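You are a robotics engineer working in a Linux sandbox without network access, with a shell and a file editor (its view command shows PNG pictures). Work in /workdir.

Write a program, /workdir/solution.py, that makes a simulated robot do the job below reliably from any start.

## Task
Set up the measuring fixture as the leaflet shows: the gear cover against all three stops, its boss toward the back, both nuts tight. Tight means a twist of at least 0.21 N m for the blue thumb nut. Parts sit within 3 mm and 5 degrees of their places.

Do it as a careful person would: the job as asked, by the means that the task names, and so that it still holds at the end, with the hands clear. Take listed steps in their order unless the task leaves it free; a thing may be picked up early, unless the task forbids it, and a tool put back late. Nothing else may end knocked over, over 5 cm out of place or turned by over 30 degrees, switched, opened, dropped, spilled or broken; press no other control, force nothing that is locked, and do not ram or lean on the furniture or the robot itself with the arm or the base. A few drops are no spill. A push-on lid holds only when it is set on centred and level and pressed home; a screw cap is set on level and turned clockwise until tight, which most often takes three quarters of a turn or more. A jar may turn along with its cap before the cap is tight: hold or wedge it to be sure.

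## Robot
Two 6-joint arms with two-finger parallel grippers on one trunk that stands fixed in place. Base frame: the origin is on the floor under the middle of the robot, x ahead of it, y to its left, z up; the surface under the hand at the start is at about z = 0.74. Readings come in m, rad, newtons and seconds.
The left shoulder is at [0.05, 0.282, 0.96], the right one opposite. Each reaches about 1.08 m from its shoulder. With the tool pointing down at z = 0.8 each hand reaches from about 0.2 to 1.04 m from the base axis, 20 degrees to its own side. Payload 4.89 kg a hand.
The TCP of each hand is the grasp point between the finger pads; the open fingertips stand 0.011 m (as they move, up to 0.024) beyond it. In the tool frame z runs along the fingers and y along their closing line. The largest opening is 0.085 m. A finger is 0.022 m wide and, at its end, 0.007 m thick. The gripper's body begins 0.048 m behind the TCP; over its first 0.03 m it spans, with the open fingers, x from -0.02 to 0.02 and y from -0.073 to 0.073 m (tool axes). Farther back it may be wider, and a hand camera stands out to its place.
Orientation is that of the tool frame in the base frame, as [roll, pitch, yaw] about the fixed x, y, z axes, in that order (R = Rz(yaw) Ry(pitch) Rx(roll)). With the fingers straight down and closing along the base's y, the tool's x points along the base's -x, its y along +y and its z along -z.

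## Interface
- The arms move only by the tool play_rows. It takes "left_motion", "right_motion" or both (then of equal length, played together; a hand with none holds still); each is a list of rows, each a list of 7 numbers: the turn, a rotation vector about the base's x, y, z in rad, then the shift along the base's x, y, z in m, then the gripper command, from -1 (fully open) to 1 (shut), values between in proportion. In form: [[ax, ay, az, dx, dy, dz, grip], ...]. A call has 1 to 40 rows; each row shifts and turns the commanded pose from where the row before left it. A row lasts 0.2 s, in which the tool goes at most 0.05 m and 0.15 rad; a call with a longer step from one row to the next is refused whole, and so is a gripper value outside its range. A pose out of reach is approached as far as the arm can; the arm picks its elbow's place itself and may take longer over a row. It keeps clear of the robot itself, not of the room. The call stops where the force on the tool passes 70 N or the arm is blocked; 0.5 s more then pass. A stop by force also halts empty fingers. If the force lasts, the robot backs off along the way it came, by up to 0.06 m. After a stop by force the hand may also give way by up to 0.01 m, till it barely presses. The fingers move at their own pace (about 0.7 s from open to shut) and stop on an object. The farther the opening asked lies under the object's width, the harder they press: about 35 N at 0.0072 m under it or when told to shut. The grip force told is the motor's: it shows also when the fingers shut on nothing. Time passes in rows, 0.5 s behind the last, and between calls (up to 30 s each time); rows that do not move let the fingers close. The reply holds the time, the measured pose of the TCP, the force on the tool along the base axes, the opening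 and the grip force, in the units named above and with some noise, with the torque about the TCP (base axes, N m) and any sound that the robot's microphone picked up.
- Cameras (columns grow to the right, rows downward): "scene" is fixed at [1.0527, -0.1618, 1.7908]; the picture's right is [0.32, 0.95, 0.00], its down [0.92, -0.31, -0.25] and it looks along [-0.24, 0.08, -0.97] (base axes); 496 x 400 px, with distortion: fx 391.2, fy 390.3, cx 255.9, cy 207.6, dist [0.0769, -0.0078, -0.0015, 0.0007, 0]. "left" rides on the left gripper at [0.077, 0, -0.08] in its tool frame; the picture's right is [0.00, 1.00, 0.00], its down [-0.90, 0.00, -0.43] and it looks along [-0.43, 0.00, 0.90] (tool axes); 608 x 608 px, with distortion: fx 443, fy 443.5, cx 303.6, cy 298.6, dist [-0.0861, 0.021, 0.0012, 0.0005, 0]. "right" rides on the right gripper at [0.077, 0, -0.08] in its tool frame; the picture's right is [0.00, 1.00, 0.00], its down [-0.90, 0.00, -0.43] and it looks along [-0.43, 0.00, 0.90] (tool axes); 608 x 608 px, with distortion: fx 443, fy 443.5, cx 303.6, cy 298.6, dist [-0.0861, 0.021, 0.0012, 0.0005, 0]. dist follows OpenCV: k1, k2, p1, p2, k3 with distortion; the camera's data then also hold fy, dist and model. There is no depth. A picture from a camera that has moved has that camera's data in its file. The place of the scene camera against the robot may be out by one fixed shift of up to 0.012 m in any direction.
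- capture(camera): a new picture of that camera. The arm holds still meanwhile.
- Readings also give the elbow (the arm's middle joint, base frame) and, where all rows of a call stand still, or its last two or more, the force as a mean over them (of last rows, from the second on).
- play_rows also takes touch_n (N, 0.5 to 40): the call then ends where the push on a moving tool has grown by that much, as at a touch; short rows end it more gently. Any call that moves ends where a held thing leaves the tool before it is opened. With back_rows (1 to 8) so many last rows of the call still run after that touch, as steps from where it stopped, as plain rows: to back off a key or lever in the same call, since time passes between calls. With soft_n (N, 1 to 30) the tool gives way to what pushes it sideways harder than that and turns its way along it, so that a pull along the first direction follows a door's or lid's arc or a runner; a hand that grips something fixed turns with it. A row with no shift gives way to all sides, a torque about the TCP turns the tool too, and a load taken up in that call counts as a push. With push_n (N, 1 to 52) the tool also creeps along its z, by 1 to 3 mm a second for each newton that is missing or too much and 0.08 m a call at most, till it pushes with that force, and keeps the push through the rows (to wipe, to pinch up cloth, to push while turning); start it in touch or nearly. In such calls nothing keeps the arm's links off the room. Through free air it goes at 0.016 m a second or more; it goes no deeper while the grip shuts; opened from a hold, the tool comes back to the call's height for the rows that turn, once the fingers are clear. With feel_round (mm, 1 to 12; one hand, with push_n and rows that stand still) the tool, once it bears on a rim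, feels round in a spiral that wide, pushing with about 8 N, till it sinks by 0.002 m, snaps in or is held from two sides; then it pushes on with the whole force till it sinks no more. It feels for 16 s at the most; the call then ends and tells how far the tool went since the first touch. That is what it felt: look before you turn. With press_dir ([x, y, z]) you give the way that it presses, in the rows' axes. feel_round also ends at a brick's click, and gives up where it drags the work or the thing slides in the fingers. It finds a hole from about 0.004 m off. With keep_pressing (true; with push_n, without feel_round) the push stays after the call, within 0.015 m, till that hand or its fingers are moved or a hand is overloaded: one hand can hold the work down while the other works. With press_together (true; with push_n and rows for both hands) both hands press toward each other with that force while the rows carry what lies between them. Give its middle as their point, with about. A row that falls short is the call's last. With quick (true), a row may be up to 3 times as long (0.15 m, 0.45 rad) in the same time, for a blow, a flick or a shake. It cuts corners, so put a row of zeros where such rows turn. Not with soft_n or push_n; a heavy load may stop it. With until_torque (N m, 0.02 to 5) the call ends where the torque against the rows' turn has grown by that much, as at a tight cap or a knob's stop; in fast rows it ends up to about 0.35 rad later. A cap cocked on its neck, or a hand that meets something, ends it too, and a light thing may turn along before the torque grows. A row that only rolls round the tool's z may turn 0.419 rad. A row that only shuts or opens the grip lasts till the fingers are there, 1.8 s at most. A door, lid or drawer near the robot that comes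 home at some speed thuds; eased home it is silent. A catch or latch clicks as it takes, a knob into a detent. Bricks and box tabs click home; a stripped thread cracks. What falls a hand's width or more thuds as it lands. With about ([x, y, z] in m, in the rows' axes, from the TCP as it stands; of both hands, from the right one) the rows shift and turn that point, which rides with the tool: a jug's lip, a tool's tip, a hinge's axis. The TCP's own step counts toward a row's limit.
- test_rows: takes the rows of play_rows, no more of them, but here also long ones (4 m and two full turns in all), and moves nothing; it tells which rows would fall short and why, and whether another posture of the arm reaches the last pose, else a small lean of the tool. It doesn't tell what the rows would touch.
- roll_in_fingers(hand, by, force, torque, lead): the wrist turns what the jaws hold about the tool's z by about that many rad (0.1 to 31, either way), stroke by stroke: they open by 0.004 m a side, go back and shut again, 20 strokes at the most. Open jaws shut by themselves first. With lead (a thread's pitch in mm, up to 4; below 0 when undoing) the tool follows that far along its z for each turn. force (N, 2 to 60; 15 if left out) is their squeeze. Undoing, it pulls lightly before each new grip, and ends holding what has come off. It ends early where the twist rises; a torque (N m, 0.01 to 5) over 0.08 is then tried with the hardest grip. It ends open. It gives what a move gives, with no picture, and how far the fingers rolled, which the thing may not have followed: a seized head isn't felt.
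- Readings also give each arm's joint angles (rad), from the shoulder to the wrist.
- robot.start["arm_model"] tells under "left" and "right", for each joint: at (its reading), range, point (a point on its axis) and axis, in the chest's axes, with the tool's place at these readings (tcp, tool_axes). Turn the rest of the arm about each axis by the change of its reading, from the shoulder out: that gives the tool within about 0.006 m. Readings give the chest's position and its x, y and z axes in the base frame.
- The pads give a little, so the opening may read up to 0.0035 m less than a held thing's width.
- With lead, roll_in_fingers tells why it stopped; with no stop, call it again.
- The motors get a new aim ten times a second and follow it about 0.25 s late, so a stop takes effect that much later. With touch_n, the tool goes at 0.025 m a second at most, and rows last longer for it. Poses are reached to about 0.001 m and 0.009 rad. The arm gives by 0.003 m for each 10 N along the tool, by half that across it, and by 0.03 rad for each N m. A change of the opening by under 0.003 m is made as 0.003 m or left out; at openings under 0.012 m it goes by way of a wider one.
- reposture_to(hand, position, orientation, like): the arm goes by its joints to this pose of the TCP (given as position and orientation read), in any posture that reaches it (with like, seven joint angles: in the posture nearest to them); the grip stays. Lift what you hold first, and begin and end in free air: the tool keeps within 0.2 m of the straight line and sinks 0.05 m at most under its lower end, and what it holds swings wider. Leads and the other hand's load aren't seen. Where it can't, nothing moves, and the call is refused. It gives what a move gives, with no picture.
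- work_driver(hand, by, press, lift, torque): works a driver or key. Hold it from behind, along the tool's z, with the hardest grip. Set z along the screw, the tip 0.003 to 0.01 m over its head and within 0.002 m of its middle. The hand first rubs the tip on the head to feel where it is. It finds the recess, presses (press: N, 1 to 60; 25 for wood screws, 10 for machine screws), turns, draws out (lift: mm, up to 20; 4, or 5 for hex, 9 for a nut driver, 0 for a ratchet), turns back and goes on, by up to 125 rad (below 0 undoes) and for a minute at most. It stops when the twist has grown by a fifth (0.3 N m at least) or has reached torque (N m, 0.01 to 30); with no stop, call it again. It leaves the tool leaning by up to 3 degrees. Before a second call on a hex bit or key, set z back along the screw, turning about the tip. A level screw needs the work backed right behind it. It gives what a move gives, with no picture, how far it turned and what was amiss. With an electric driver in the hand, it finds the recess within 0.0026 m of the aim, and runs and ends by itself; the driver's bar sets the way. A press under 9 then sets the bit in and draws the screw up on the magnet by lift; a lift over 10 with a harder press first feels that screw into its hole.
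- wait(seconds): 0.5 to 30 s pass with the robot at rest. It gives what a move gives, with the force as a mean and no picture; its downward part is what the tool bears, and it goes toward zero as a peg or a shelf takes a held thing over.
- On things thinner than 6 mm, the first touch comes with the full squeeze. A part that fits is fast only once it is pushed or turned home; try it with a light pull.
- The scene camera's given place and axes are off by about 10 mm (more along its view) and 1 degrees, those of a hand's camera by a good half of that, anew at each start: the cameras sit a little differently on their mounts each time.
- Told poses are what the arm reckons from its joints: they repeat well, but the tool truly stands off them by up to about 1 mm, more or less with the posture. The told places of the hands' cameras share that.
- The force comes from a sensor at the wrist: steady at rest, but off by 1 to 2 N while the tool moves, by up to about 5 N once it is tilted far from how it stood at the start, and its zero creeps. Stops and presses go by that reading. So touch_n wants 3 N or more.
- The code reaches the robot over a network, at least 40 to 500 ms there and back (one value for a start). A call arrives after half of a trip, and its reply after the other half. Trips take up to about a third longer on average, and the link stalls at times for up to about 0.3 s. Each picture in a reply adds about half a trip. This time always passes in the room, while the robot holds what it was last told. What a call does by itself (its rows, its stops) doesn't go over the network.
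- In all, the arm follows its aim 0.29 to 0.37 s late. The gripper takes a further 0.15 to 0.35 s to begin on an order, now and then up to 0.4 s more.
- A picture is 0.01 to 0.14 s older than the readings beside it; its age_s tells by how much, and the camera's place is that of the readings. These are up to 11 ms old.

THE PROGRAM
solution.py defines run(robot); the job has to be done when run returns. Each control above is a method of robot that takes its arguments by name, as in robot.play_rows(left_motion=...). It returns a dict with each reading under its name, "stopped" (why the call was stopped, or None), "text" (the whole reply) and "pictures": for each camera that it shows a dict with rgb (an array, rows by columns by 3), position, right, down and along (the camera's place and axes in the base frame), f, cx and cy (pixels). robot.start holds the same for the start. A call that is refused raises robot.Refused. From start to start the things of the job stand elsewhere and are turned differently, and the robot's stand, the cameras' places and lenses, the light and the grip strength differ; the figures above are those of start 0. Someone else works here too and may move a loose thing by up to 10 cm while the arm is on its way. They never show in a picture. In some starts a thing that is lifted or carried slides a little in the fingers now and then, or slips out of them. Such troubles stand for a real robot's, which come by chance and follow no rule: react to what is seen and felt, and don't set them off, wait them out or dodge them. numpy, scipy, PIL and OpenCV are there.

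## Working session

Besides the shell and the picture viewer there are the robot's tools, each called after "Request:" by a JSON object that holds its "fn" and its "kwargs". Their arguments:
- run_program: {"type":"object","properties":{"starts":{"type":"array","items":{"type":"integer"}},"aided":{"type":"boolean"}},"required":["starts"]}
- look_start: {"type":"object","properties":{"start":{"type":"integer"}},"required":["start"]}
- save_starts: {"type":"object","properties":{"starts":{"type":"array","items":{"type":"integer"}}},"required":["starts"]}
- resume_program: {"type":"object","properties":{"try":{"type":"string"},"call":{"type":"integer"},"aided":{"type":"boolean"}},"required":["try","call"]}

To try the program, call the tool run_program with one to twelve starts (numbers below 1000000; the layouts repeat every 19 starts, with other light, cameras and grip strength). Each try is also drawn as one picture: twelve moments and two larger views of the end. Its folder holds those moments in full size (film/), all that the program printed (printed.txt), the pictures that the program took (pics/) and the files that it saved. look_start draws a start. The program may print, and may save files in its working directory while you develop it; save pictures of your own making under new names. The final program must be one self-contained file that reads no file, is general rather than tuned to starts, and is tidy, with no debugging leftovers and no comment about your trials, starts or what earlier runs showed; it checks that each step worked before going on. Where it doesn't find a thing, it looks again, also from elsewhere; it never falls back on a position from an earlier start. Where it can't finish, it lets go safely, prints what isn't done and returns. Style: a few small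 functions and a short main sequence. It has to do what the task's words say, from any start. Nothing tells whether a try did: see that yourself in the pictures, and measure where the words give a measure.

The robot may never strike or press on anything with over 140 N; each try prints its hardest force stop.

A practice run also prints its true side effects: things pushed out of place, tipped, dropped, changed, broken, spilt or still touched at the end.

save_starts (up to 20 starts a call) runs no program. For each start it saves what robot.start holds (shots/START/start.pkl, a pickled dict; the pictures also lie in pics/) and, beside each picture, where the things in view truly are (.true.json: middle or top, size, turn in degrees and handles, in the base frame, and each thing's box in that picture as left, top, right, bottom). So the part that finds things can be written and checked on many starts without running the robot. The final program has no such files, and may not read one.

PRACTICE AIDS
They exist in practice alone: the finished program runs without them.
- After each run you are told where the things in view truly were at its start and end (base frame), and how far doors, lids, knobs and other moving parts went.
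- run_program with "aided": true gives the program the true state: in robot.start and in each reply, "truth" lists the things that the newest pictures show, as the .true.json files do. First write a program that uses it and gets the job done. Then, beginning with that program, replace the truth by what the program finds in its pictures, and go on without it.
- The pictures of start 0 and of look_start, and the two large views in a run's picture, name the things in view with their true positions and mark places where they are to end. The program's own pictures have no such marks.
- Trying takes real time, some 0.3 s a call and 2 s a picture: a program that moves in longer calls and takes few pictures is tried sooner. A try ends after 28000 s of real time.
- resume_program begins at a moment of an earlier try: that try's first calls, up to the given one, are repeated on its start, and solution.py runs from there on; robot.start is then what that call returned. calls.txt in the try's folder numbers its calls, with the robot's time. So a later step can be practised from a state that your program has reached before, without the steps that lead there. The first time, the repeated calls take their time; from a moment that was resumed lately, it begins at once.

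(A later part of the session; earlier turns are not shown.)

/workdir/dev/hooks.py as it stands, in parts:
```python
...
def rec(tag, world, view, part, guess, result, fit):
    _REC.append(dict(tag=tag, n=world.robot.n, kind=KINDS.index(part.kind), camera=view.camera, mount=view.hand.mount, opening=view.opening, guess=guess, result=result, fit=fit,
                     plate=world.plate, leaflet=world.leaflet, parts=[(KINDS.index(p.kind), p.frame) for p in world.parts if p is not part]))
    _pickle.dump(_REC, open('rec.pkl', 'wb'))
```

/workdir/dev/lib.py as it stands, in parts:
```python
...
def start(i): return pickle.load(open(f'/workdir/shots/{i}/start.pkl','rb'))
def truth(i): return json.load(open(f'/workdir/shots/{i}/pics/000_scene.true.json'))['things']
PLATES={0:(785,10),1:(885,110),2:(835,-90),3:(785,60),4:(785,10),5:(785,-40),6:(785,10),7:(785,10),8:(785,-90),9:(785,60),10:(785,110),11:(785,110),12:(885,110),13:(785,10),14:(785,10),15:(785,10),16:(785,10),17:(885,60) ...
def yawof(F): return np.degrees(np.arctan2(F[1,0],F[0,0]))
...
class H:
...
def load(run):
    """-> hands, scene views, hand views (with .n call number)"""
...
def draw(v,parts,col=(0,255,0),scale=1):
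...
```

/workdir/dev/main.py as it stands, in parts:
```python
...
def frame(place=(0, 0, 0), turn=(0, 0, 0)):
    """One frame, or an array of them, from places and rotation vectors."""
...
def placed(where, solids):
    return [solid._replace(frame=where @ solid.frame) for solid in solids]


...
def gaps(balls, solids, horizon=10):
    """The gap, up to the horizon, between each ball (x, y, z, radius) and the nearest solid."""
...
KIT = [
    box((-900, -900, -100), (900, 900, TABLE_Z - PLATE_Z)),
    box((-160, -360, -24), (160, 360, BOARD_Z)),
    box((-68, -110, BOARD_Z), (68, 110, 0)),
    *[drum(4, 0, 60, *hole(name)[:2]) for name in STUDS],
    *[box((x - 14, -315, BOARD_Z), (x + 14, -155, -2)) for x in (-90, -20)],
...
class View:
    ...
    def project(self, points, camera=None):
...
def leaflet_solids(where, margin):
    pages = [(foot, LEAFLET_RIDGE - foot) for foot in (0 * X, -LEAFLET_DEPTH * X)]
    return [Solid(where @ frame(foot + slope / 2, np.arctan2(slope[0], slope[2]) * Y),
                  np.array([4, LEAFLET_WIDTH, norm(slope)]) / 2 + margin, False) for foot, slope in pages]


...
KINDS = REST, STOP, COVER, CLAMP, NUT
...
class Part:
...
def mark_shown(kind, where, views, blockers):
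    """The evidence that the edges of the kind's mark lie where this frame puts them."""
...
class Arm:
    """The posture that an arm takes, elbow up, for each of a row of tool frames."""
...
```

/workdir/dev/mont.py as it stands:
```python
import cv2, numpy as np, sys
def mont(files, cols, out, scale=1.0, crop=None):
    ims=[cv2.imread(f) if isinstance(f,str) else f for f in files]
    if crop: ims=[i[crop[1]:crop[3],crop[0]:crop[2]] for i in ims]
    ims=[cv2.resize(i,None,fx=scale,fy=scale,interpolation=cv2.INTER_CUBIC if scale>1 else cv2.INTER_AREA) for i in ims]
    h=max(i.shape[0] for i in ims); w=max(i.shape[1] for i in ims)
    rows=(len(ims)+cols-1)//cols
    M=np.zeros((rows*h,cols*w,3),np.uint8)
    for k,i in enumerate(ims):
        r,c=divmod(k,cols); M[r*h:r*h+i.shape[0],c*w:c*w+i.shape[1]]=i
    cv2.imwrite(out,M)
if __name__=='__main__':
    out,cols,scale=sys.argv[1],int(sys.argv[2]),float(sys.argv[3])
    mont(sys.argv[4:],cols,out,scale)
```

```bash
cd /workdir/dev; python3 - <<'E'
from lib import *
for k in (1,2,3,5,7,9,10,12,13,14,17,18):
    log=pickle.load(open(f'/workdir/runs/012_start{k}/log.pkl','rb'))
    prev=None; out=[]; pn=0
    for n,name,kw,rep in log:
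        for t in rep.get('truth',[]):
            if 'leaflet' in t['name']:
                c=(t['centre'],t['yaw'],t['tilt'])
                if c!=prev: out.append((pn,n,c)); prev=c
                pn=n
    print(k,out)
E
cd ..; for d in runs/012_start* runs/011_start*; do echo == $d; grep -B1 MISHAP $d/trace.txt | grep -v "^--" | cut -c1-130 | uniq | head -12; done
```

```text
1 [(0, 1, ([0.615, 0.18, 0.873], 90.0, 0)), (106, 107, ([0.614, 0.18, 0.873], 90.0, 0))]
2 [(0, 1, ([0.562, 0.027, 0.873], 90.0, 0)), (202, 203, ([0.558, 0.027, 0.873], 91.0, 0))]
3 [(0, 1, ([0.515, 0.13, 0.873], 90.0, 0))]
5 [(0, 1, ([0.515, 0.03, 0.873], 90.0, 0))]
7 [(0, 1, ([0.515, 0.08, 0.873], 90.0, 0))]
9 [(0, 1, ([0.515, 0.13, 0.873], 90.0, 0))]
10 [(0, 1, ([0.515, 0.18, 0.873], 90.0, 0))]
12 [(0, 1, ([0.605, 0.204, 0.873], 90.0, 0))]
13 [(0, 1, ([0.515, 0.08, 0.873], 90.0, 0))]
14 [(0, 1, ([0.515, 0.08, 0.873], 90.0, 0))]
17 [(0, 1, ([0.615, 0.13, 0.873], 90.0, 0)), (104, 105, ([0.608, 0.13, 0.873], 91.0, 0)), (105, 106, ([0.607, 0.13, 0.873], 91.0, 0))]
18 [(0, 1, ([0.513, 0.097, 0.873], 90.0, 0))]
== runs/012_start1
#120 t=241.4 l 1  p [801.6 420.7 788.9] F [-0.5, 0.7, 1.0] [-0.1, -0.03, -0.01] w 45.6  
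MISHAP the fingers did not get hold of the gear cover
== runs/012_start10
#38 t=79.1 l 17  p [721.8   9.5 869.8] F [0.4, -0.3, 0.2] [0.02, 0.07, 0.02] w 0.0 stopped in row 10 (left hand): the held thing l
MISHAP stopped in row 10 (left hand): the held thing left the tool; the commanded pose is now the measured one
== runs/012_start12
#158 t=349.8 r 4  p [1050.3  -58.4  836. ] F [-2.5, 0.9, -2.0] [-0.02, -0.36, -0.12] w 29.7  
MISHAP the strap clamp can't be put down as it is held
== runs/012_start13
check thumb nut 0.0 [0. 0. 0.] [0. 0. 0.]
MISHAP the thumb nut is not where it was
== runs/012_start14
#152 t=332.5 r 31  p [870.6 -77.5 890.8] F [0.2, -0.2, -0.5] [0.01, 0.02, 0.0] w 0.0 stopped in row 17 (right hand): the held thin
MISHAP stopped in row 17 (right hand): the held thing left the tool; the commanded pose is now the measured one
== runs/012_start17
check stop peg 0.2 [ 0.77 -0.36 -0.01] [ 0.01  0.02 -0.15]
MISHAP the stop peg is not where it was
#119 t=268.7 r 4 {'touch_n': 10} p [768.9  93.9 787.1] F [0.4, 0.9, 1.1] [-0.11, 0.09, -0.03] w 0.0 stopped in row 4 (right hand):
MISHAP the stop peg slipped out
== runs/012_start18
check rest peg 0.0 [0. 0. 0.] [0. 0. 0.]
MISHAP the rest peg is not where it was
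#72 t=152.7 r 15  p [ 714.4 -112.8  825.9] F [0.3, -1.1, 0.5] [0.16, 0.03, 0.01] w 0.0 stopped in row 7 (right hand): the held thi
MISHAP stopped in row 7 (right hand): the held thing left the tool; the commanded pose is now the measured one
#128 t=245.4 l 11  p [758.7 113.5 879. ] F [0.4, -0.2, 0.5] [0.03, 0.05, -0.02] w 0.0 stopped in row 8 (left hand): the held thing
MISHAP stopped in row 8 (left hand): the held thing left the tool; the commanded pose is now the measured one
#154 t=293.3 l 4  p [743.5 197.7 833.4] F [-0.1, -0.2, 0.2] [0.03, 0.01, 0.0] w 40.5  
MISHAP the gear cover does not go into its place
#180 t=340.1 l 4  p [741.9 201.  833.8] F [0.4, 0.0, -0.3] [0.0, 0.05, 0.01] w 40.5  
MISHAP the gear cover does not go into its place
#206 t=387.2 l 4  p [744.5 208.8 835.5] F [-0.3, 0.3, 0.5] [0.0, -0.07, 0.01] w 40.5  
MISHAP the gear cover does not go into its place
== runs/012_start2
check stop peg 0.18 [ 1.9  -0.84 -0.01] [0.02 0.   0.03]
MISHAP the stop peg is not where it was
check stop peg 0.11 [ 0.17 -0.02  0.  ] [0.01 0.   0.15]
MISHAP the stop peg is not where it was
check gear cover 0.0 [0. 0. 0.] [0. 0. 0.]
MISHAP the gear cover is not where it was
== runs/012_start3
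== runs/012_start5
check rest peg 0.9 [-0.1  -0.16  0.02] [ 0.06 -0.1   0.09]
MISHAP no rest peg can be taken there
== runs/012_start7
#105 t=192.9 r 1  p [ 613.9 -160.4  769.7] F [-2.6, 2.0, -0.7] [-0.3, -0.2, 0.13] w 24.2  
MISHAP the fingers did not get hold of the stop peg
#139 t=267.3 l 23  p [752.1 146.7 881.5] F [-0.4, -0.1, 0.2] [-0.01, -0.06, 0.01] w 0.0 stopped in row 15 (left hand): the held th
MISHAP stopped in row 15 (left hand): the held thing left the tool; the commanded pose is now the measured one
#181 t=345.6 r 10  p [ 918.8 -283.9  855.8] F [-0.4, 0.6, -0.5] [-0.07, -0.03, 0.02] w 0.0 stopped in row 4 (right hand): the held
MISHAP stopped in row 4 (right hand): the held thing left the tool; the commanded pose is now the measured one
== runs/012_start9
check rest peg 0.0 [0. 0. 0.] [0. 0. 0.]
MISHAP the rest peg is not where it was
== runs/011_start0
== runs/011_start8
#90 t=207.8 l 4  p [762.8 -87.6 837.3] F [-1.7, -1.3, 1.3] [0.22, -0.16, 0.08] w 24.3  
MISHAP the rest peg can't be put down as it is held
```

```bash
cd /workdir/dev; python3 - <<'E'
from lib import *
for k in range(19):
    try:
        S=start(k); L=[t for t in truth(k) if 'leaflet' in t['name']][0]
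        print(k,L['centre'],L['yaw'],PLATES[k],'L',S['left_position'],'R',S['right_position'])
    except Exception as e: print(k,e)
E
cd ..; for k in 12 18; do head -4 runs/012_start$k/trace.txt | cut -c1-200; done; grep -n -B6 -A6 "^#202 " runs/012_start2/trace.txt | cut -c1-200; grep -B8 -A8 "^#105 " runs/012_start17/trace.txt | cut -c1-220;  grep -B5 -A4 "^#107 " runs/012_start1/trace.txt | cut -c1-220
```

```text
0 [0.515, 0.08, 0.873] 90.0 (785, 10) L [0.7062, 0.2372, 0.9929] R [0.6381, -0.4019, 1.0521]
1 [0.615, 0.18, 0.873] 90.0 (885, 110) L [0.6368, 0.369, 1.0388] R [0.6061, -0.2727, 1.0143]
2 [0.562, 0.027, 0.873] 90.0 (835, -90) L [0.6273, 0.1848, 1.0377] R [0.645, -0.4629, 1.0142]
3 [0.515, 0.13, 0.873] 90.0 (785, 60) L [0.7241, 0.3312, 1.0008] R [0.5449, -0.2393, 1.046]
4 [0.515, 0.08, 0.873] 90.0 (785, 10) L [0.5427, 0.1398, 0.9962] R [0.5813, -0.2977, 0.9905]
5 [0.515, 0.03, 0.873] 90.0 (785, -40) L [0.5332, 0.1731, 1.0511] R [0.5379, -0.3783, 1.08]
6 [0.515, 0.08, 0.873] 90.0 (785, 10) L [0.6631, 0.2304, 1.0581] R [0.5108, -0.3399, 1.0637]
7 [0.515, 0.08, 0.873] 90.0 (785, 10) L [0.629, 0.2482, 1.0319] R [0.5572, -0.3347, 1.0948]
8 [0.511, 0.004, 0.873] 90.0 (785, -90) L [0.6364, 0.1509, 1.0417] R [0.5442, -0.3782, 1.0959]
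9 [0.515, 0.13, 0.873] 90.0 (785, 60) L [0.537, 0.1596, 1.033] R [0.5854, -0.2443, 1.012]
10 [0.515, 0.18, 0.873] 90.0 (785, 110) L [0.516, 0.2193, 1.0288] R [0.6377, -0.2134, 1.0911]
11 [0.515, 0.18, 0.873] 90.0 (785, 110) L [0.5255, 0.1954, 1.0551] R [0.5934, -0.182, 1.0656]
12 [0.605, 0.204, 0.873] 90.0 (885, 110) L [0.6311, 0.2911, 1.0879] R [0.6413, -0.1971, 1.0874]
13 [0.515, 0.08, 0.873] 90.0 (785, 10) L [0.6429, 0.1951, 1.0338] R [0.624, -0.3722, 1.0493]
14 [0.515, 0.08, 0.873] 90.0 (785, 10) L [0.5913, 0.2445, 1.0556] R [0.7041, -0.3606, 1.0035]
15 [0.515, 0.08, 0.873] 90.0 (785, 10) L [0.5111, 0.2305, 1.0523] R [0.5791, -0.2953, 1.0415]
16 [0.515, 0.08, 0.873] 90.0 (785, 10) L [0.5336, 0.1718, 1.0628] R [0.611, -0.3634, 1.0348]
17 [0.615, 0.13, 0.873] 90.0 (885, 60) L [0.5357, 0.2705, 1.0388] R [0.526, -0.1935, 1.0805]
18 [0.513, 0.097, 0.873] 90.0 (785, 10) L [0.5515, 0.1025, 1.0985] R [0.6843, -0.3479, 1.0442]
#1 t=3.1 r 8  p [ 560.4 -529.5 1120.6] F [-0.3, 0.9, -0.8] [-0.14, -0.02, 0.0] w 85.2  
#2 t=5.4 l 7  p [ 559.7  530.2 1119.9] F [-0.7, -0.2, -0.2] [0.05, -0.1, 0.01] w 85.2  
#3 capture scene
#4 t=12.0 r 16  p [ 773.7   86.2 1016.9] F [-0.9, 0.3, -1.1] [-0.08, -0.14, 0.04] w 85.2  
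#1 t=2.1 r 7  p [ 559.3 -530.8 1120. ] F [1.2, 0.0, -0.2] [0.0, 0.18, 0.01] w 85.3  
#2 t=4.8 l 10  p [ 558.9  529.8 1120. ] F [-0.2, -0.5, 0.8] [0.06, -0.03, 0.01] w 85.3  
#3 capture scene
#4 t=10.2 r 14  p [741.4  -6.6 998.8] F [0.3, -2.1, 0.1] [0.28, 0.03, -0.02] w 85.3  
280-#197 t=441.2 r 13  p [ 976.1 -257.3  832.9] F [0.9, -0.2, 0.7] [0.05, 0.16, 0.02] w 51.7  
281-#198 capture right
282-check strap clamp 0.54 [-0.21 -0.75  0.04] [ 0.09 -0.   -0.61]
283-#199 t=444.7 r 11 {'touch_n': 6} p [ 977.1 -258.4  788.5] F [0.8, -0.3, 0.7] [0.05, 0.13, 0.03] w 51.7  
284-#200 t=446.2 r 1  p [ 977.1 -258.3  788.5] F [1.6, 0.0, 0.7] [0.02, 0.16, 0.03] w 22.0  
285-#201 t=450.8 r 18  p [731.4 113.6 841.2] F [1.8, -0.1, -1.0] [0.07, 0.29, -0.01] w 22.0  
286:#202 capture right
287-held strap clamp 0.84 [-2.64 -0.23 -1.7 ] [-0.02  3.62 -0.29]
288-#203 t=455.6 r 16 {'touch_n': 6} p [729.7 116.2 789.8] F [3.4, -0.6, 0.9] [0.08, 0.25, 0.05] w 22.0  {'the right forearm leant on something, up to 5 N': ''}
289-lowered -0.021930439890525122
290-#204 t=457.3 r 1  p [729.5 116.4 789.7] F [2.2, -0.7, 0.8] [0.13, 0.33, -0.01] w 29.7  
291-#205 t=459.1 r 4  p [729.3 116.2 833.1] F [1.3, -0.7, 0.9] [0.11, 0.23, 0.0] w 29.7  
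292-#206 capture right
#99 t=215.2 l 20  p [852.7  47.6 837.5] F [0.3, -0.1, 1.3] [0.11, -0.01, -0.03] w 29.7  
#100 capture left
check stop peg 0.99 [-0.25 -0.29 -0.08] [ 0.02  0.01 -0.07]
#101 t=218.5 l 10 {'touch_n': 6} p [851.   46.8 793.4] F [0.7, -1.1, 0.7] [0.2, 0.07, -0.07] w 29.7  
#102 t=220.2 l 1  p [851.   46.9 793.3] F [0.8, -1.1, 1.0] [0.22, 0.07, -0.08] w 15.7  
#103 t=228.8 l 38  p [834.2  50.5 833.8] F [3.2, 0.5, 0.6] [0.08, 0.23, -0.35] w 15.7  
#104 capture left
held stop peg 0.98 [0.63 0.49 0.08] [ 0.02 -0.07  0.1 ]
#105 t=232.2 l 10 {'touch_n': 6} p [834.6  50.5 802.9] F [3.3, 0.6, 3.3] [0.05, 0.21, -0.37] w 15.1  {'the left forearm leant on something, up to 12 N': ''}
lowered -0.1881551946299851
#106 t=233.9 l 1  p [834.5  50.5 801.9] F [2.0, -0.6, 0.5] [0.14, 0.12, -0.16] w 24.1  {'the left forearm leant on something, up to 6 N': ''}
#107 t=235.6 l 4  p [834.5  50.4 846.6] F [3.2, 0.6, 0.7] [0.08, 0.23, -0.36] w 24.1  
#108 capture left
check stop peg 0.98 [ 0.14 -0.23 -0.04] [-0.06 -0.03 -0.22]
PLAN stop peg right 26.4 16 30 [-0.34  0.25 -0.91] [-119.92   35.2    -8.  ]
#109 t=239.9 r 1  p [ 561.4 -529.4 1121. ] F [-0.5, -0.1, -0.5] [0.01, -0.09, -0.02] w 30.5  
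#110 t=244.9 l 21  p [ 561.   530.7 1120.7] F [0.5, -1.2, 0.0] [0.17, 0.06, 0.0] w 24.1  
#103 t=206.7 l 1  p [ 559.3  530.1 1119.3] F [0.0, 0.0, -0.4] [-0.01, 0.01, 0.01] w 29.6  
#104 t=210.8 r 17  p [ 560.4 -530.3 1120.5] F [-0.2, -0.2, -0.1] [0.03, -0.02, -0.01] w 24.5  
#105 t=215.1 l 18  p [763.2 142.1 819.9] F [-2.0, -0.6, -1.2] [-0.08, -0.21, 0.22] w 29.6  
#106 capture left
check stop peg 0.99 [ 0.12 -0.   -0.1 ] [-0.01  0.01  0.3 ]
#107 t=218.1 l 11 {'touch_n': 6} p [764.2 143.2 775.6] F [-1.9, -0.9, -1.2] [-0.05, -0.21, 0.21] w 29.6  {'the left forearm leant on something, up to 5 N': ''}
#108 t=219.6 l 1  p [764.3 143.3 775.7] F [-1.9, -1.1, -1.4] [-0.04, -0.21, 0.22] w 15.6  
#109 t=223.5 l 16  p [834.6 122.1 831.1] F [2.9, 1.9, 2.5] [-0.47, 0.38, 0.2] w 15.6  
#110 capture left
held stop peg 0.75 [0.15 0.23 0.14] [-0.   -0.03  0.01]
```

```bash
cd /workdir; grep -H "{'the " runs/01[12]*/trace.txt | sed 's/.*start\([0-9]*\).trace.txt:\(#[0-9]*\).*{\(.the .*\)/\1 \2 \3/'; cd dev; python3 - <<'E'
from lib import *
class Hd: pass
for k,ns in ((1,[105,107]),(2,[201,203,205]),(17,[103,105,107])):
    S=start(k); log=pickle.load(open(f'/workdir/runs/012_start{k}/log.pkl','rb')); R=pickle.load(open(f'/workdir/runs/012_start{k}/rec.pkl','rb'))[0]
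    L=[t for t in truth(k) if 'leaflet' in t['name']][0]
    Lt=frame((L['centre'][0]*1000+96.5,L['centre'][1]*1000,740)); Le=R['plate']@R['leaflet']
    print(k,'leaflet est',Le[:3,3],yawof(Le),'true',Lt[:3,3])
    for n,name,kw,rep in log:
        if n in ns:
            side='left' if 'left_motion' in kw else 'right'
            h=Hd(); h.outward=1 if side=='left' else -1; h.shoulder=1000*np.add(S['chest position'],S['arm_model'][side]['point'][0])
            T=frame(1000*np.array(rep[side+'_position']),Rotation.from_euler('xyz',rep[side+'_orientation']).as_rotvec())
            A=Arm(h,T[None]); print(n,side,'elbow',np.array(rep[side+'_elbow'])*1000,A.balls[0,-3,:3],'z',T[:3,2]); print('  est',gaps(A.balls,leaflet_solids(Le,0),60)[0]); print('  true',gaps(A.balls,leaflet_solids(Lt,0),60)[0])
print(S['arm_model']['left'])
E
```

```text
0 #157 'the right tool went since the first touch': [0.0002, 0.0005, -0.0098]}
0 #262 'the left tool went since the first touch': [-0.0009, 0.0007, -0.012]}
8 #82 'the left tool went since the first touch': [0.0001, -0.0002, 0.0]}
8 #204 'the left tool went since the first touch': [-0.0007, -0.0002, -0.012]}
1 #76 'the left tool went since the first touch': [-0.0023, -0.0002, -0.0003]}
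1 #107 'the left forearm leant on something, up to 5 N': ''}
10 #87 'the left tool went since the first touch': [-0.0005, 0.0, -0.0005]}
10 #176 'the right tool went since the first touch': [-0.0008, -0.0018, -0.029]}
12 #66 'the right tool went since the first touch': [-0.0004, -0.0011, -0.0007]}
12 #174 'the right tool went since the first touch': [-0.0016, -0.0026, -0.0075]}
12 #303 'the left tool went since the first touch': [0.0012, 0.0001, -0.0052]}
13 #140 'the right tool went since the first touch': [-0.0006, -0.0011, -0.0283]}
14 #42 'the right tool went since the first touch': [-0.0004, -0.0006, -0.0096]}
14 #185 'the right tool went since the first touch': [0.0003, 0.0005, -0.0102]}
14 #198 'the left tool went since the first touch': [-0.0006, 0.0, -0.0118]}
17 #88 'the right tool went since the first touch': [0.0005, -0.0023, -0.0114]}
17 #105 'the left forearm leant on something, up to 12 N': ''}
17 #106 'the left forearm leant on something, up to 6 N': ''}
17 #118 'the right tool went since the first touch': [0.0021, 0.0018, -0.0012]}
18 #51 'the left tool went since the first touch': [-0.0011, 0.0002, 0.0]}
2 #88 'the right tool went since the first touch': [0.0049, 0.0006, -0.0157]}
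2 #107 'the right tool went since the first touch': [0.001, -0.0015, -0.0146]}
2 #203 'the right forearm leant on something, up to 5 N': ''}
7 #290 'the left tool went since the first touch': [-0.0012, 0.0019, -0.0135]}
9 #163 'the right tool went since the first touch': [-0.0001, 0.0006, -0.0077]}
9 #187 'the left tool went since the first touch': [0.0001, -0.0006, -0.0094]}
1 leaflet est [709.44 179.78 739.97] 0.5338897951796878 true [711.5 180.  740. ]
105 left elbow [ 366.   424.9 1255.2] [ 365.37  432.15 1255.13] z [ 0.   -0.71 -0.7 ]
  est [60.   56.75 30.81 31.02 32.47 34.3  28.89 49.8  60.   60.   60.   60.   60.   60.   60.  ]
  true [60.   53.27 27.14 27.85 29.74 30.61 26.48 49.38 60.   60.   60.   60.   60.   60.   60.  ]
107 left elbow [ 387.   425.8 1232.1] [ 386.05  433.14 1232.05] z [ 0.   -0.71 -0.71]
  est [53.57 42.64 10.52 10.27 11.74 21.63 13.1  21.13 54.11 60.   60.   60.   60.   60.   60.  ]
  true [50.7  39.55  6.85  7.1   9.02 18.26  9.79 20.09 54.55 60.   60.   60.   60.   60.   60.  ]
2 leaflet est [654.5   27.9  739.63] 0.5566840518667057 true [658.5  27.  740. ]
201 right elbow [ 355. -201. 1174.] [ 359.27 -206.47 1173.68] z [ 0.26 -0.27 -0.93]
  est [60.   60.   60.   60.   38.75 60.   60.   56.33 60.   60.   60.   60.   60.   60.   60.  ]
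  true [60.   60.   60.   60.   34.55 60.   60.   54.75 60.   60.   60.   60.   60.   60.   60.  ]
203 right elbow [ 360.1 -188.  1150.9] [ 364.6  -193.23 1151.32] z [ 0.31 -0.3  -0.9 ]
  est [43.09 60.   54.33 26.27 -1.8  55.43 32.93 15.37 20.38 44.5  60.   60.   60.   60.   60.  ]
  true [38.33 60.   50.46 22.02 -6.41 52.04 29.78 13.17 19.9  44.97 60.   60.   60.   60.   60.  ]
205 right elbow [ 353.1 -193.  1169. ] [ 356.81 -198.88 1169.34] z [ 0.31 -0.31 -0.9 ]
  est [60.   60.   60.   47.82 19.84 60.   52.4  43.16 50.97 60.   60.   60.   60.   60.   60.  ]
  true [59.84 60.   60.   43.57 15.39 60.   49.66 41.59 50.63 60.   60.   60.   60.   60.   60.  ]
17 leaflet est [703.47 133.33 739.59] 0.7640419869779903 true [711.5 130.  740. ]
103 left elbow [ 419.9  396.9 1184.9] [ 420.41  403.53 1184.84] z [ 0.23 -0.84 -0.5 ]
  est [60.   51.39 24.16 20.98 18.18 31.94 23.41 16.29 18.86 47.99 60.   60.   60.   60.   60.  ]
  true [60.   45.98 14.99 11.94  9.78 25.86 18.16 12.15 19.19 51.4  60.   60.   60.   60.   60.  ]
105 left elbow [ 432.   396.  1164.3] [ 432.38  403.37 1164.36] z [ 0.22 -0.84 -0.5 ]
  est [54.52 41.16  9.87  6.58  3.83 22.38 16.18 11.34  8.57 28.51 60.   60.   60.   60.   60.  ]
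  true [45.95 36.82  0.89 -2.46 -4.58 17.39 12.14  8.47  7.96 31.81 60.   60.   60.   60.   60.  ]
107 left elbow [ 415.   396.9 1192.1] [ 415.91  404.01 1191.93] z [ 0.22 -0.84 -0.5 ]
  est [60.   57.18 31.28 28.13 25.37 37.27 27.63 19.4  25.36 56.13 60.   60.   60.   60.   60.  ]
  true [60.   51.39 22.08 19.09 16.96 30.84 21.96 14.8  25.87 59.51 60.   60.   60.   60.   60.  ]
{'at': [0.03264, 0.00576, 0.0, 1.83399, 1.83993, 1.57115, 0.03159], 'range': [[-2.96706, 2.96706], [-1.65806, 1.95477], [0.0, 0.0], [0.03491, 2.86234], [-1.15192, 4.76475], [-2.96706, 2.96706], [-3.05433, 3.05433]], 'point': [[0.06, 0.42, 0.0], [0.0555, 0.2821, 0.0], [0.0555, 0.2821, 0.0], [0.0622, 0.4129, 0.425], [0.4399, 0.4006, 0.3208], [0.4358, 0.2737, 0.3208], [0.5357, 0.2704, 0.2208]], 'axis': [[0.0, 0.0, -1.0], [0.0326, 0.9995, 0.0], [0.0, 0.0, 0.0], [0.0326, 0.9995, 0.0], [-0.0326, -0.9995, 0.0], [0.9995, -0.0326, 0.0001], [-0.0001, -0.0004, 1.0]], 'slides': [False, False, False, False, False, False, False], 'tcp': [0.5357, 0.2705, 0.0788], 'tool_axes': [[-1.0, 0.0009, -0.0001], [0.0009, 1.0, 0.0004], [0.0001, 0.0004, -1.0]]}
```

```bash
cd /workdir; s(){ echo "== $1 $2"; grep -B$3 -A$4 "^#$2 " runs/$1/trace.txt | sed 's/stopped in row/STOP/; s/: the force on the tool changed.*//; s/.the [a-z]* tool went since the first touch.//' | cut -c1-170; }; s 012_start1 76 9 4; s 012_start10 87 9 4; s 012_start12 66 9 4; s 012_start18 51 7 3; s 012_start17 118 7 2; s 012_start1 120 5 3; s 012_start7 105 7 3
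```

```text
== 012_start1 76
#70 capture left
check stop peg 0.99 [ 0.34 -0.36 -0.06] [-0.07 -0.06 -0.07]
#71 t=139.9 l 11 {'touch_n': 6} p [ 714.4 -115.9  793.1] F [-0.8, -0.1, -0.2] [0.0, -0.1, 0.03] w 30.4  
#72 t=142.2 l 1  p [ 714.5 -115.9  793.2] F [-1.1, -0.2, -0.2] [0.04, -0.13, 0.04] w 15.6  
#73 t=145.9 l 14  p [866.2  51.9 835. ] F [-1.0, 0.5, -0.2] [-0.07, -0.14, 0.01] w 15.6  
#74 capture left
held stop peg 0.65 [1.24 0.18 0.19] [0.   0.03 0.01]
#75 t=148.4 l 10 {'touch_n': 6} p [867.4  51.3 816.8] F [-0.9, 0.8, 0.1] [-0.12, -0.11, 0.01] w 15.6 STOP 9 (left hand)
lowered 11.272829900970237
#76 t=157.3 l 3 {'push_n': 10, 'feel_round': 4, 'press_dir': [0, 0, -1]} p [865.   51.5 807.4] F [0.6, 0.5, 0.4] [-0.01, -0.06, 0.01] w 15.6 STOP 3 (left hand): it sank a
felt [-2.72 -0.12  1.87]
#77 t=158.6 l 1  p [865.   51.6 807.3] F [-0.5, 0.1, -0.1] [-0.01, -0.06, 0.01] w 24.5  
#78 t=160.0 l 4  p [865.1  51.6 852.1] F [-0.9, 0.2, -0.6] [-0.04, -0.13, 0.02] w 24.5  
#79 capture left
== 012_start10 87
#81 capture left
check rest peg 0.78 [ 0.09  0.2  -0.08] [-0.04 -0.    0.27]
#82 t=169.7 l 11 {'touch_n': 6} p [736.2 287.3 772.7] F [1.4, 0.5, 1.5] [0.12, 0.05, -0.15] w 29.7  
#83 t=171.2 l 1  p [736.1 287.3 772.6] F [1.5, 0.6, 1.9] [0.15, 0.06, -0.17] w 15.9  
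#84 t=175.8 l 19  p [757.2  98.6 819.1] F [0.4, -0.5, 2.0] [-0.04, 0.2, 0.06] w 15.9  
#85 capture left
held rest peg 0.97 [-0.4  -0.25  0.13] [ 0.    0.23 -0.  ]
#86 t=178.6 l 10 {'touch_n': 6} p [758.1  97.8 799.5] F [-0.4, 0.3, 1.3] [-0.12, 0.04, -0.03] w 15.9 STOP 9 (left hand)
lowered 9.007611095043558
#87 t=185.3 l 3 {'push_n': 10, 'feel_round': 4, 'press_dir': [0, 0, -1]} p [757.4  97.7 790.1] F [-0.3, -0.8, 3.1] [-0.05, 0.16, 0.03] w 15.9 STOP 3 (left hand): it sank 
felt [-0.6  -0.24 -0.39]
#88 t=186.7 l 1  p [757.4  97.8 790.1] F [0.1, -0.3, 2.7] [-0.1, 0.17, 0.03] w 23.7  
#89 t=188.3 l 4  p [757.4  97.8 834.7] F [0.2, -0.5, 1.3] [0.01, 0.09, 0.05] w 23.7  
#90 capture left
== 012_start12 66
#60 capture right
check rest peg 0.94 [ 0.29  1.15 -0.04] [ 0.03 -0.01  0.07]
#61 t=131.9 r 11 {'touch_n': 6} p [ 752.8 -245.7  790.3] F [-0.8, 0.4, -0.5] [-0.04, -0.12, 0.02] w 30.3  
#62 t=133.4 r 1  p [ 752.9 -245.8  790.3] F [-1.1, 0.2, -0.5] [-0.05, -0.14, 0.01] w 15.9  
#63 t=136.8 r 12  p [864.5 106.4 823.8] F [-1.1, -0.2, -1.5] [0.03, -0.15, 0.04] w 15.9  
#64 capture right
held rest peg 0.95 [0.36 0.09 0.12] [-0.    0.01  0.  ]
#65 t=139.6 r 10 {'touch_n': 6} p [864.3 106.6 803.5] F [-0.8, 0.0, -1.6] [0.02, -0.13, 0.0] w 15.9 STOP 9 (right hand)
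lowered 9.777362073369886
#66 t=147.6 r 3 {'push_n': 10, 'feel_round': 4, 'press_dir': [0, 0, -1]} p [863.8 105.9 793.5] F [-2.7, 0.3, -0.2] [-0.03, -0.06, 0.02] w 15.9 STOP 3 (right hand): it san
felt [-0.27 -1.29 -0.22]
#67 t=148.9 r 1  p [864.7 105.8 793.4] F [-1.0, 0.2, -1.0] [-0.02, -0.12, 0.01] w 24.0  
#68 t=150.5 r 4  p [864.3 105.8 838.2] F [-0.9, 0.4, -2.1] [-0.03, -0.18, -0.01] w 24.0  
#69 capture right
== 012_start18 51
#46 t=92.8 l 10 {'touch_n': 6} p [ 662.3 -202.   791. ] F [0.4, 0.1, 1.2] [0.01, 0.08, 0.0] w 30.3  
#47 t=94.1 l 1  p [ 662.2 -202.   791.1] F [0.0, 0.2, 1.2] [0.0, 0.05, 0.01] w 16.0  
#48 t=97.7 l 14  p [798.3 -15.2 825.2] F [0.3, 0.1, 0.9] [0.01, 0.06, -0.01] w 16.0  
#49 capture left
held rest peg 0.97 [-0.45  0.98 -0.12] [-0. -0.  0.]
#50 t=100.4 l 10 {'touch_n': 6} p [799.4 -15.4 803.5] F [0.3, 0.3, 0.0] [-0.02, 0.03, -0.02] w 16.0 STOP 10 (left hand)
lowered 8.870927736069234
#51 t=107.0 l 3 {'push_n': 10, 'feel_round': 4, 'press_dir': [0, 0, -1]} p [797.9 -15.4 795. ] F [0.4, 0.4, 1.4] [0.0, 0.05, -0.01] w 16.0 STOP 3 (left hand): it sank and
felt [-1.02  0.01  0.37]
#52 t=108.3 l 1  p [797.9 -15.3 795. ] F [0.1, 0.2, 1.0] [-0.01, 0.03, -0.01] w 24.5  
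#53 t=109.8 l 4  p [797.9 -15.  840.1] F [0.4, 0.1, 0.7] [0.0, 0.05, -0.02] w 24.5  
== 012_start17 118
#113 t=252.2 r 11 {'touch_n': 6} p [763.7 -83.6 777.8] F [-0.1, 0.3, 0.1] [-0.09, 0.01, -0.04] w 30.5  
#114 t=253.7 r 1  p [763.8 -83.6 777.9] F [-0.2, 0.5, 0.3] [-0.1, -0.02, -0.04] w 15.7  
#115 t=257.2 r 13  p [765.9  91.4 808.3] F [1.0, 0.9, -0.5] [-0.11, 0.12, -0.01] w 15.7  
#116 capture right
held stop peg 0.98 [1.   0.18 0.4 ] [ 0.   -0.24 -0.01]
#117 t=260.0 r 10 {'touch_n': 6} p [766.   91.8 788.8] F [0.8, 0.5, 0.6] [-0.14, 0.1, -0.01] w 0.0 STOP 8 (right hand): the held thing left the tool; the commanded pose i
lowered 11.66266302997451
#118 t=267.1 r 3 {'push_n': 10, 'feel_round': 4, 'press_dir': [0, 0, -1]} p [768.5  93.7 787.1] F [0.8, 1.0, 0.6] [-0.11, 0.11, 0.0] w 0.0 STOP 3 (right hand): the held t
felt [3.18 1.98 9.96]
#119 t=268.7 r 4 {'touch_n': 10} p [768.9  93.9 787.1] F [0.4, 0.9, 1.1] [-0.11, 0.09, -0.03] w 0.0 STOP 4 (right hand)
== 012_start1 120
#116 t=235.2 l 16  p [801.6 420.7 833.5] F [-0.2, 0.5, -0.1] [-0.07, -0.03, -0.01] w 46.4  
#117 capture left
check gear cover 0.91 [-0.29 -0.38 -0.23] [-0.03  0.31  0.02]
#118 t=238.3 l 11 {'touch_n': 6} p [801.7 420.7 788.9] F [-0.4, 0.5, 1.0] [-0.07, -0.01, 0.01] w 46.4  
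#119 t=239.7 l 1  p [801.6 420.7 788.9] F [-0.6, 0.5, 0.9] [-0.07, -0.03, 0.01] w 0.0  
#120 t=241.4 l 1  p [801.6 420.7 788.9] F [-0.5, 0.7, 1.0] [-0.1, -0.03, -0.01] w 45.6  
MISHAP the fingers did not get hold of the gear cover
#121 t=243.7 l 8  p [820.5 456.  960.5] F [0.8, 0.3, -1.6] [-0.06, 0.18, -0.01] w 45.6  
#122 t=245.2 l 1  p [820.4 455.8 960.5] F [0.1, -0.6, -1.1] [0.04, 0.07, -0.03] w 85.2  
== 012_start7 105
PLAN stop peg right 26.4 16 24 [-0.5   0.02 -0.87] [-109.93 -105.07   -8.  ]
#100 t=183.5 r 1  p [728.8  -1.8 844.4] F [-0.3, 0.0, -0.3] [0.11, -0.01, 0.09] w 23.8  
#101 t=187.3 r 16  p [ 613.9 -159.5  814.8] F [-1.8, 2.4, -0.4] [-0.34, -0.13, 0.15] w 23.8  
#102 capture right
check stop peg 0.99 [ 1.55 -1.15 -0.08] [ 0.01  0.01 -0.15]
#103 t=190.1 r 10 {'touch_n': 6} p [ 613.9 -160.4  769.8] F [-2.1, 2.0, 0.2] [-0.31, -0.2, 0.13] w 23.8  
#104 t=191.4 r 1  p [ 614.  -160.4  769.6] F [-2.5, 2.0, -0.7] [-0.31, -0.2, 0.14] w 0.0  
#105 t=192.9 r 1  p [ 613.9 -160.4  769.7] F [-2.6, 2.0, -0.7] [-0.3, -0.2, 0.13] w 24.2  
MISHAP the fingers did not get hold of the stop peg
#106 t=195.3 r 9  p [ 601.1 -232.8  953.7] F [-1.5, 2.0, -0.2] [-0.36, -0.13, -0.02] w 24.2  
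#107 t=197.2 r 1  p [ 601.2 -232.6  953.6] F [-1.5, 2.0, -0.2] [-0.35, -0.13, -0.02] w 85.0  
```

```bash
cd /workdir/dev; cat > t_twin.py <<'E'
from lib import *
import main
def records(run):
    hs,S,V=load(run); byn={v.n:v for v in V}
    for r in pickle.load(open(f'/workdir/runs/{run}/rec.pkl','rb')):
        v=byn[r['n']]; v.camera=r['camera']; v.hand=H(v.hand.side); v.hand.mount=r['mount']; v.opening=r['opening']
        bl=placed(r['plate'],KIT+leaflet_solids(r['leaflet'],0))+[s for k,f in r['parts'] for s in placed(f,KINDS[k].solids)]
        yield r,v,KINDS[r['kind']],bl
if __name__=='__main__':
  for k in (1,2,3,5,7,9,10,12,13,14,17,18):
    out=[]
    for r,v,kind,bl in records(f'012_start{k}'):
        if r['tag']=='check' and kind.mark and r['fit']>.45 and len(out)<24:
            a,b=(mark_shown(kind,w,[v],bl) for w in (r['result'],r['result']@kind.twin))
            out.append(f"{kind.name[0]}{'|' if abs(r['result'][2,2])>.9 else '-'}{a:.1f}/{b:.1f}")
    print(k,' '.join(out))
E
python3 t_twin.py; python3 - <<'E'
from lib import *
for k in (1,2,7,9,10,12,13,14):
    log=pickle.load(open(f'/workdir/runs/012_start{k}/log.pkl','rb')); P=np.array(PLATES[k]); seq={-1:[],1:[]}
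    for n,name,kw,rep in log:
        for t in rep.get('truth',[]):
            d=np.array(t['centre'][:2])*1000-P
            if 'clamp' in t['name'] and abs(d[0]-15)<5 and abs(abs(d[1])-62)<5 and abs(t['centre'][2]-.784)<.003:
                s=seq[int(np.sign(d[1]))]; c=(t['yaw'],*d.round().astype(int).tolist())
                if not s or s[-1][1]!=c: s.append((n,c))
    print(k,len(log),seq)
E
```

```text
1 r|-0.0/-1.8 r|0.0/-1.9 r|0.1/-1.6 r|0.0/0.9 r|0.7/-1.0 r|0.0/-1.3 s|-0.0/-1.6 s|0.0/-2.0 s-0.0/-0.5 s|0.0/-1.0 s-3.9/-0.3 s-3.0/-0.4 s-0.8/-0.9 s|0.0/-2.8 g|4.4/-0.9 g|3.8/-1.2 g|3.2/-1.6 g|3.5/-3.1
2 r|0.8/-1.3 r|0.0/-1.3 r|0.6/-1.4 r|0.0/-1.4 r|0.7/-1.4 r|0.0/-1.2 s|0.8/-1.3 s|0.0/-0.8 s-1.0/0.0 s-1.0/-0.7 s|0.0/-1.4 s-3.3/-1.4 s-2.6/-1.3 s-0.7/-1.4 s|0.0/-0.1 g|4.2/-1.7 g|3.2/-1.7 g|5.1/-2.6
3 r|0.6/-1.7 r|0.0/-1.5 r|0.6/-1.0 r|0.0/-1.0 r-1.0/-0.7 r|0.0/-0.2 s|0.8/-1.2 s|0.0/-0.8 s|0.6/-0.9 s|0.0/-1.3 s|0.6/-1.6 s|0.0/-0.2 g|3.9/-2.1 g|3.8/-2.4
5 r|0.7/-1.2 r|0.0/-1.2 r|0.7/-1.2 r|0.0/-1.2
7 r|0.8/-0.9 r|0.0/-1.3 r|0.8/-0.3 r|0.0/-1.0 r|1.2/-1.1 r|0.0/-0.4 s|0.7/-1.0 s|0.0/-0.9 s-1.7/-1.3 s-1.8/-1.3 s-0.4/-0.3 s|0.0/-0.0 s-2.6/-1.0 s-2.8/0.1 s-3.0/-1.2 s-0.9/-0.4 s|0.0/-1.1 g|4.1/-2.7 g|5.0/-2.0 g|4.4/-1.7 g|4.2/-1.9
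9 r|0.8/-1.5 r|0.0/-1.5 r|0.9/-1.4 r|0.0/-1.5 r-3.3/-0.9 r-3.2/-0.9 r-0.9/-1.2 r|0.0/-1.5 s|0.7/-1.3 s|0.0/-0.8 s|0.7/-1.8 s|0.0/-1.5 s|0.7/-1.1 s|0.0/-0.6 g|4.9/-0.2 g|4.3/-0.5 g|3.3/-2.1
10 r|0.7/-0.2 r|0.3/-1.8 r|0.0/-1.8 r|0.3/-2.0 r|0.0/-1.8 r-2.4/-1.1 r-2.6/-1.4 r-0.4/-1.0 r|0.0/-0.7 s|0.6/-1.4 s|0.0/-1.3 s|0.8/-1.8 s|0.0/-1.0 s|0.9/-1.9 s|0.0/-1.6 g|4.9/-1.5 g|4.9/-2.0 g|3.4/-2.5
12 r|0.4/-1.7 r|0.0/-1.7 r|0.1/-1.5 r|0.0/-1.4 r|0.5/-1.9 r|0.0/-1.2 s|0.5/-1.6 s|0.0/-1.9 s|0.7/-1.5 s|0.0/-0.8 s|0.3/-2.0 s|0.0/-2.0 g|4.5/-2.0 g|3.8/-2.4 g|4.4/-2.9
13 r|0.5/-0.6 r|0.0/-1.1 r|0.3/0.5 r|0.0/0.7 r|0.0/0.8 r|0.0/1.0 s|0.7/-0.5 s|0.0/-0.2 s|0.6/-0.5 s|0.0/-0.7 s|0.6/-0.7 s|0.0/-0.8 g|4.7/0.6 g|4.3/-0.2 g|4.4/-1.6
14 r|0.5/-1.2 r|0.0/-1.4 r|0.7/-1.6 r|0.0/-1.1 r|0.8/-1.2 r|0.0/-1.5 s|0.7/-0.8 s|0.0/-0.9 s|0.6/-1.0 s|0.0/-1.2 s|0.7/-0.3 s|0.0/-1.0 g|4.1/0.3 g|4.0/0.2 g|-0.3/-2.6
17 r|0.3/-0.6 r|0.0/-1.1 r|0.2/-1.1 r|0.0/0.3 r|1.1/-1.9 r|0.0/-1.4 s|0.1/-1.5 s|0.0/-0.7 s-0.7/-0.6 s-0.9/-0.5 s|0.0/0.6 s-0.8/0.0 s-1.3/-0.6 s|0.0/0.1 g|4.5/-0.8 g|4.6/-1.5
18 r|-0.0/-1.7 r|0.0/-1.1 r|0.5/-0.7 r|0.0/-0.8 r-1.6/-0.9 r|0.0/3.5 r|0.0/2.5 s|0.8/-0.5 s|0.0/-0.5 s|0.6/-1.2 s|0.0/0.4 s|0.8/-1.1 s|0.0/-0.9 g|4.4/-0.4 g|5.3/-0.9 g|5.4/-1.4 g|4.1/-1.1 g|4.3/-0.8 g|4.8/-0.8 g|4.2/-0.5 g|3.5/-1.3 g|4.8/0.2 g|4.2/-1.2 g|3.7/-1.1
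1 348 {-1: [(175, (90.0, 15, -62)), (302, (90.0, 16, -62)), (305, (90.0, 15, -62)), (306, (90.0, 16, -62)), (314, (90.0, 15, -62))], 1: [(198, (-90.0, 16, 62)), (209, (-90.0, 16, 63)), (237, (-90.0, 16, 62))]}
2 344 {-1: [(192, (90.0, 15, -61)), (193, (90.0, 16, -61)), (323, (89.0, 16, -61)), (326, (90.0, 16, -61)), (331, (89.0, 16, -61)), (332, (90.0, 16, -61))], 1: [(215, (-90.0, 15, 62)), (273, (-90.0, 16, 62)), (290, (-90.0, 15, 62)), (301, (-90.0, 16, 62))]}
7 344 {-1: [(194, (90.0, 15, -61)), (248, (90.0, 15, -62)), (275, (90.0, 15, -61))], 1: [(217, (-90.0, 14, 62))]}
9 313 {-1: [(279, (90.0, 16, -61))], 1: [(187, (-90.0, 15, 62)), (235, (-89.0, 15, 62))]}
10 303 {-1: [(164, (90.0, 15, -62)), (223, (90.0, 15, -61))], 1: [(177, (-90.0, 15, 61)), (269, (-90.0, 15, 62))]}
12 381 {-1: [(185, (89.0, 16, -62)), (186, (90.0, 16, -63)), (230, (89.0, 16, -63)), (293, (89.0, 16, -62)), (344, (89.0, 15, -62))], 1: [(230, (-90.0, 15, 62))]}
13 299 {-1: [(261, (93.0, 16, -61))], 1: [(165, (-90.0, 15, 63))]}
14 313 {-1: [(143, (90.0, 15, -62)), (213, (90.0, 16, -62)), (257, (90.0, 15, -62)), (270, (90.0, 15, -61)), (283, (90.0, 16, -61))], 1: [(185, (-90.0, 16, 62))]}
```

```bash
cd /workdir/dev; python3 - <<'E'
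from t_twin import *
tiles=[]
for k in (1,2,3,5,7,9,10,12,13,14,17,18):
    for r,v,kind,bl in records(f'012_start{k}'):
        if 0.25<r['fit']<.66:
            im=draw(v,[Part(kind,r['result'])]); c=v.project(Part(kind,r['result']).middle).astype(int).clip(100,508)
            im=im[c[1]-100:c[1]+100,c[0]-100:c[0]+100].copy(); cv2.putText(im,f"{k} {r['n']} {r['tag']} {r['fit']:.2f}",(2,12),0,.45,(0,0,255),1); tiles.append(im)
print(len(tiles)); mont(tiles[:35],7,'a.png',1)
E
```

```text
30
```

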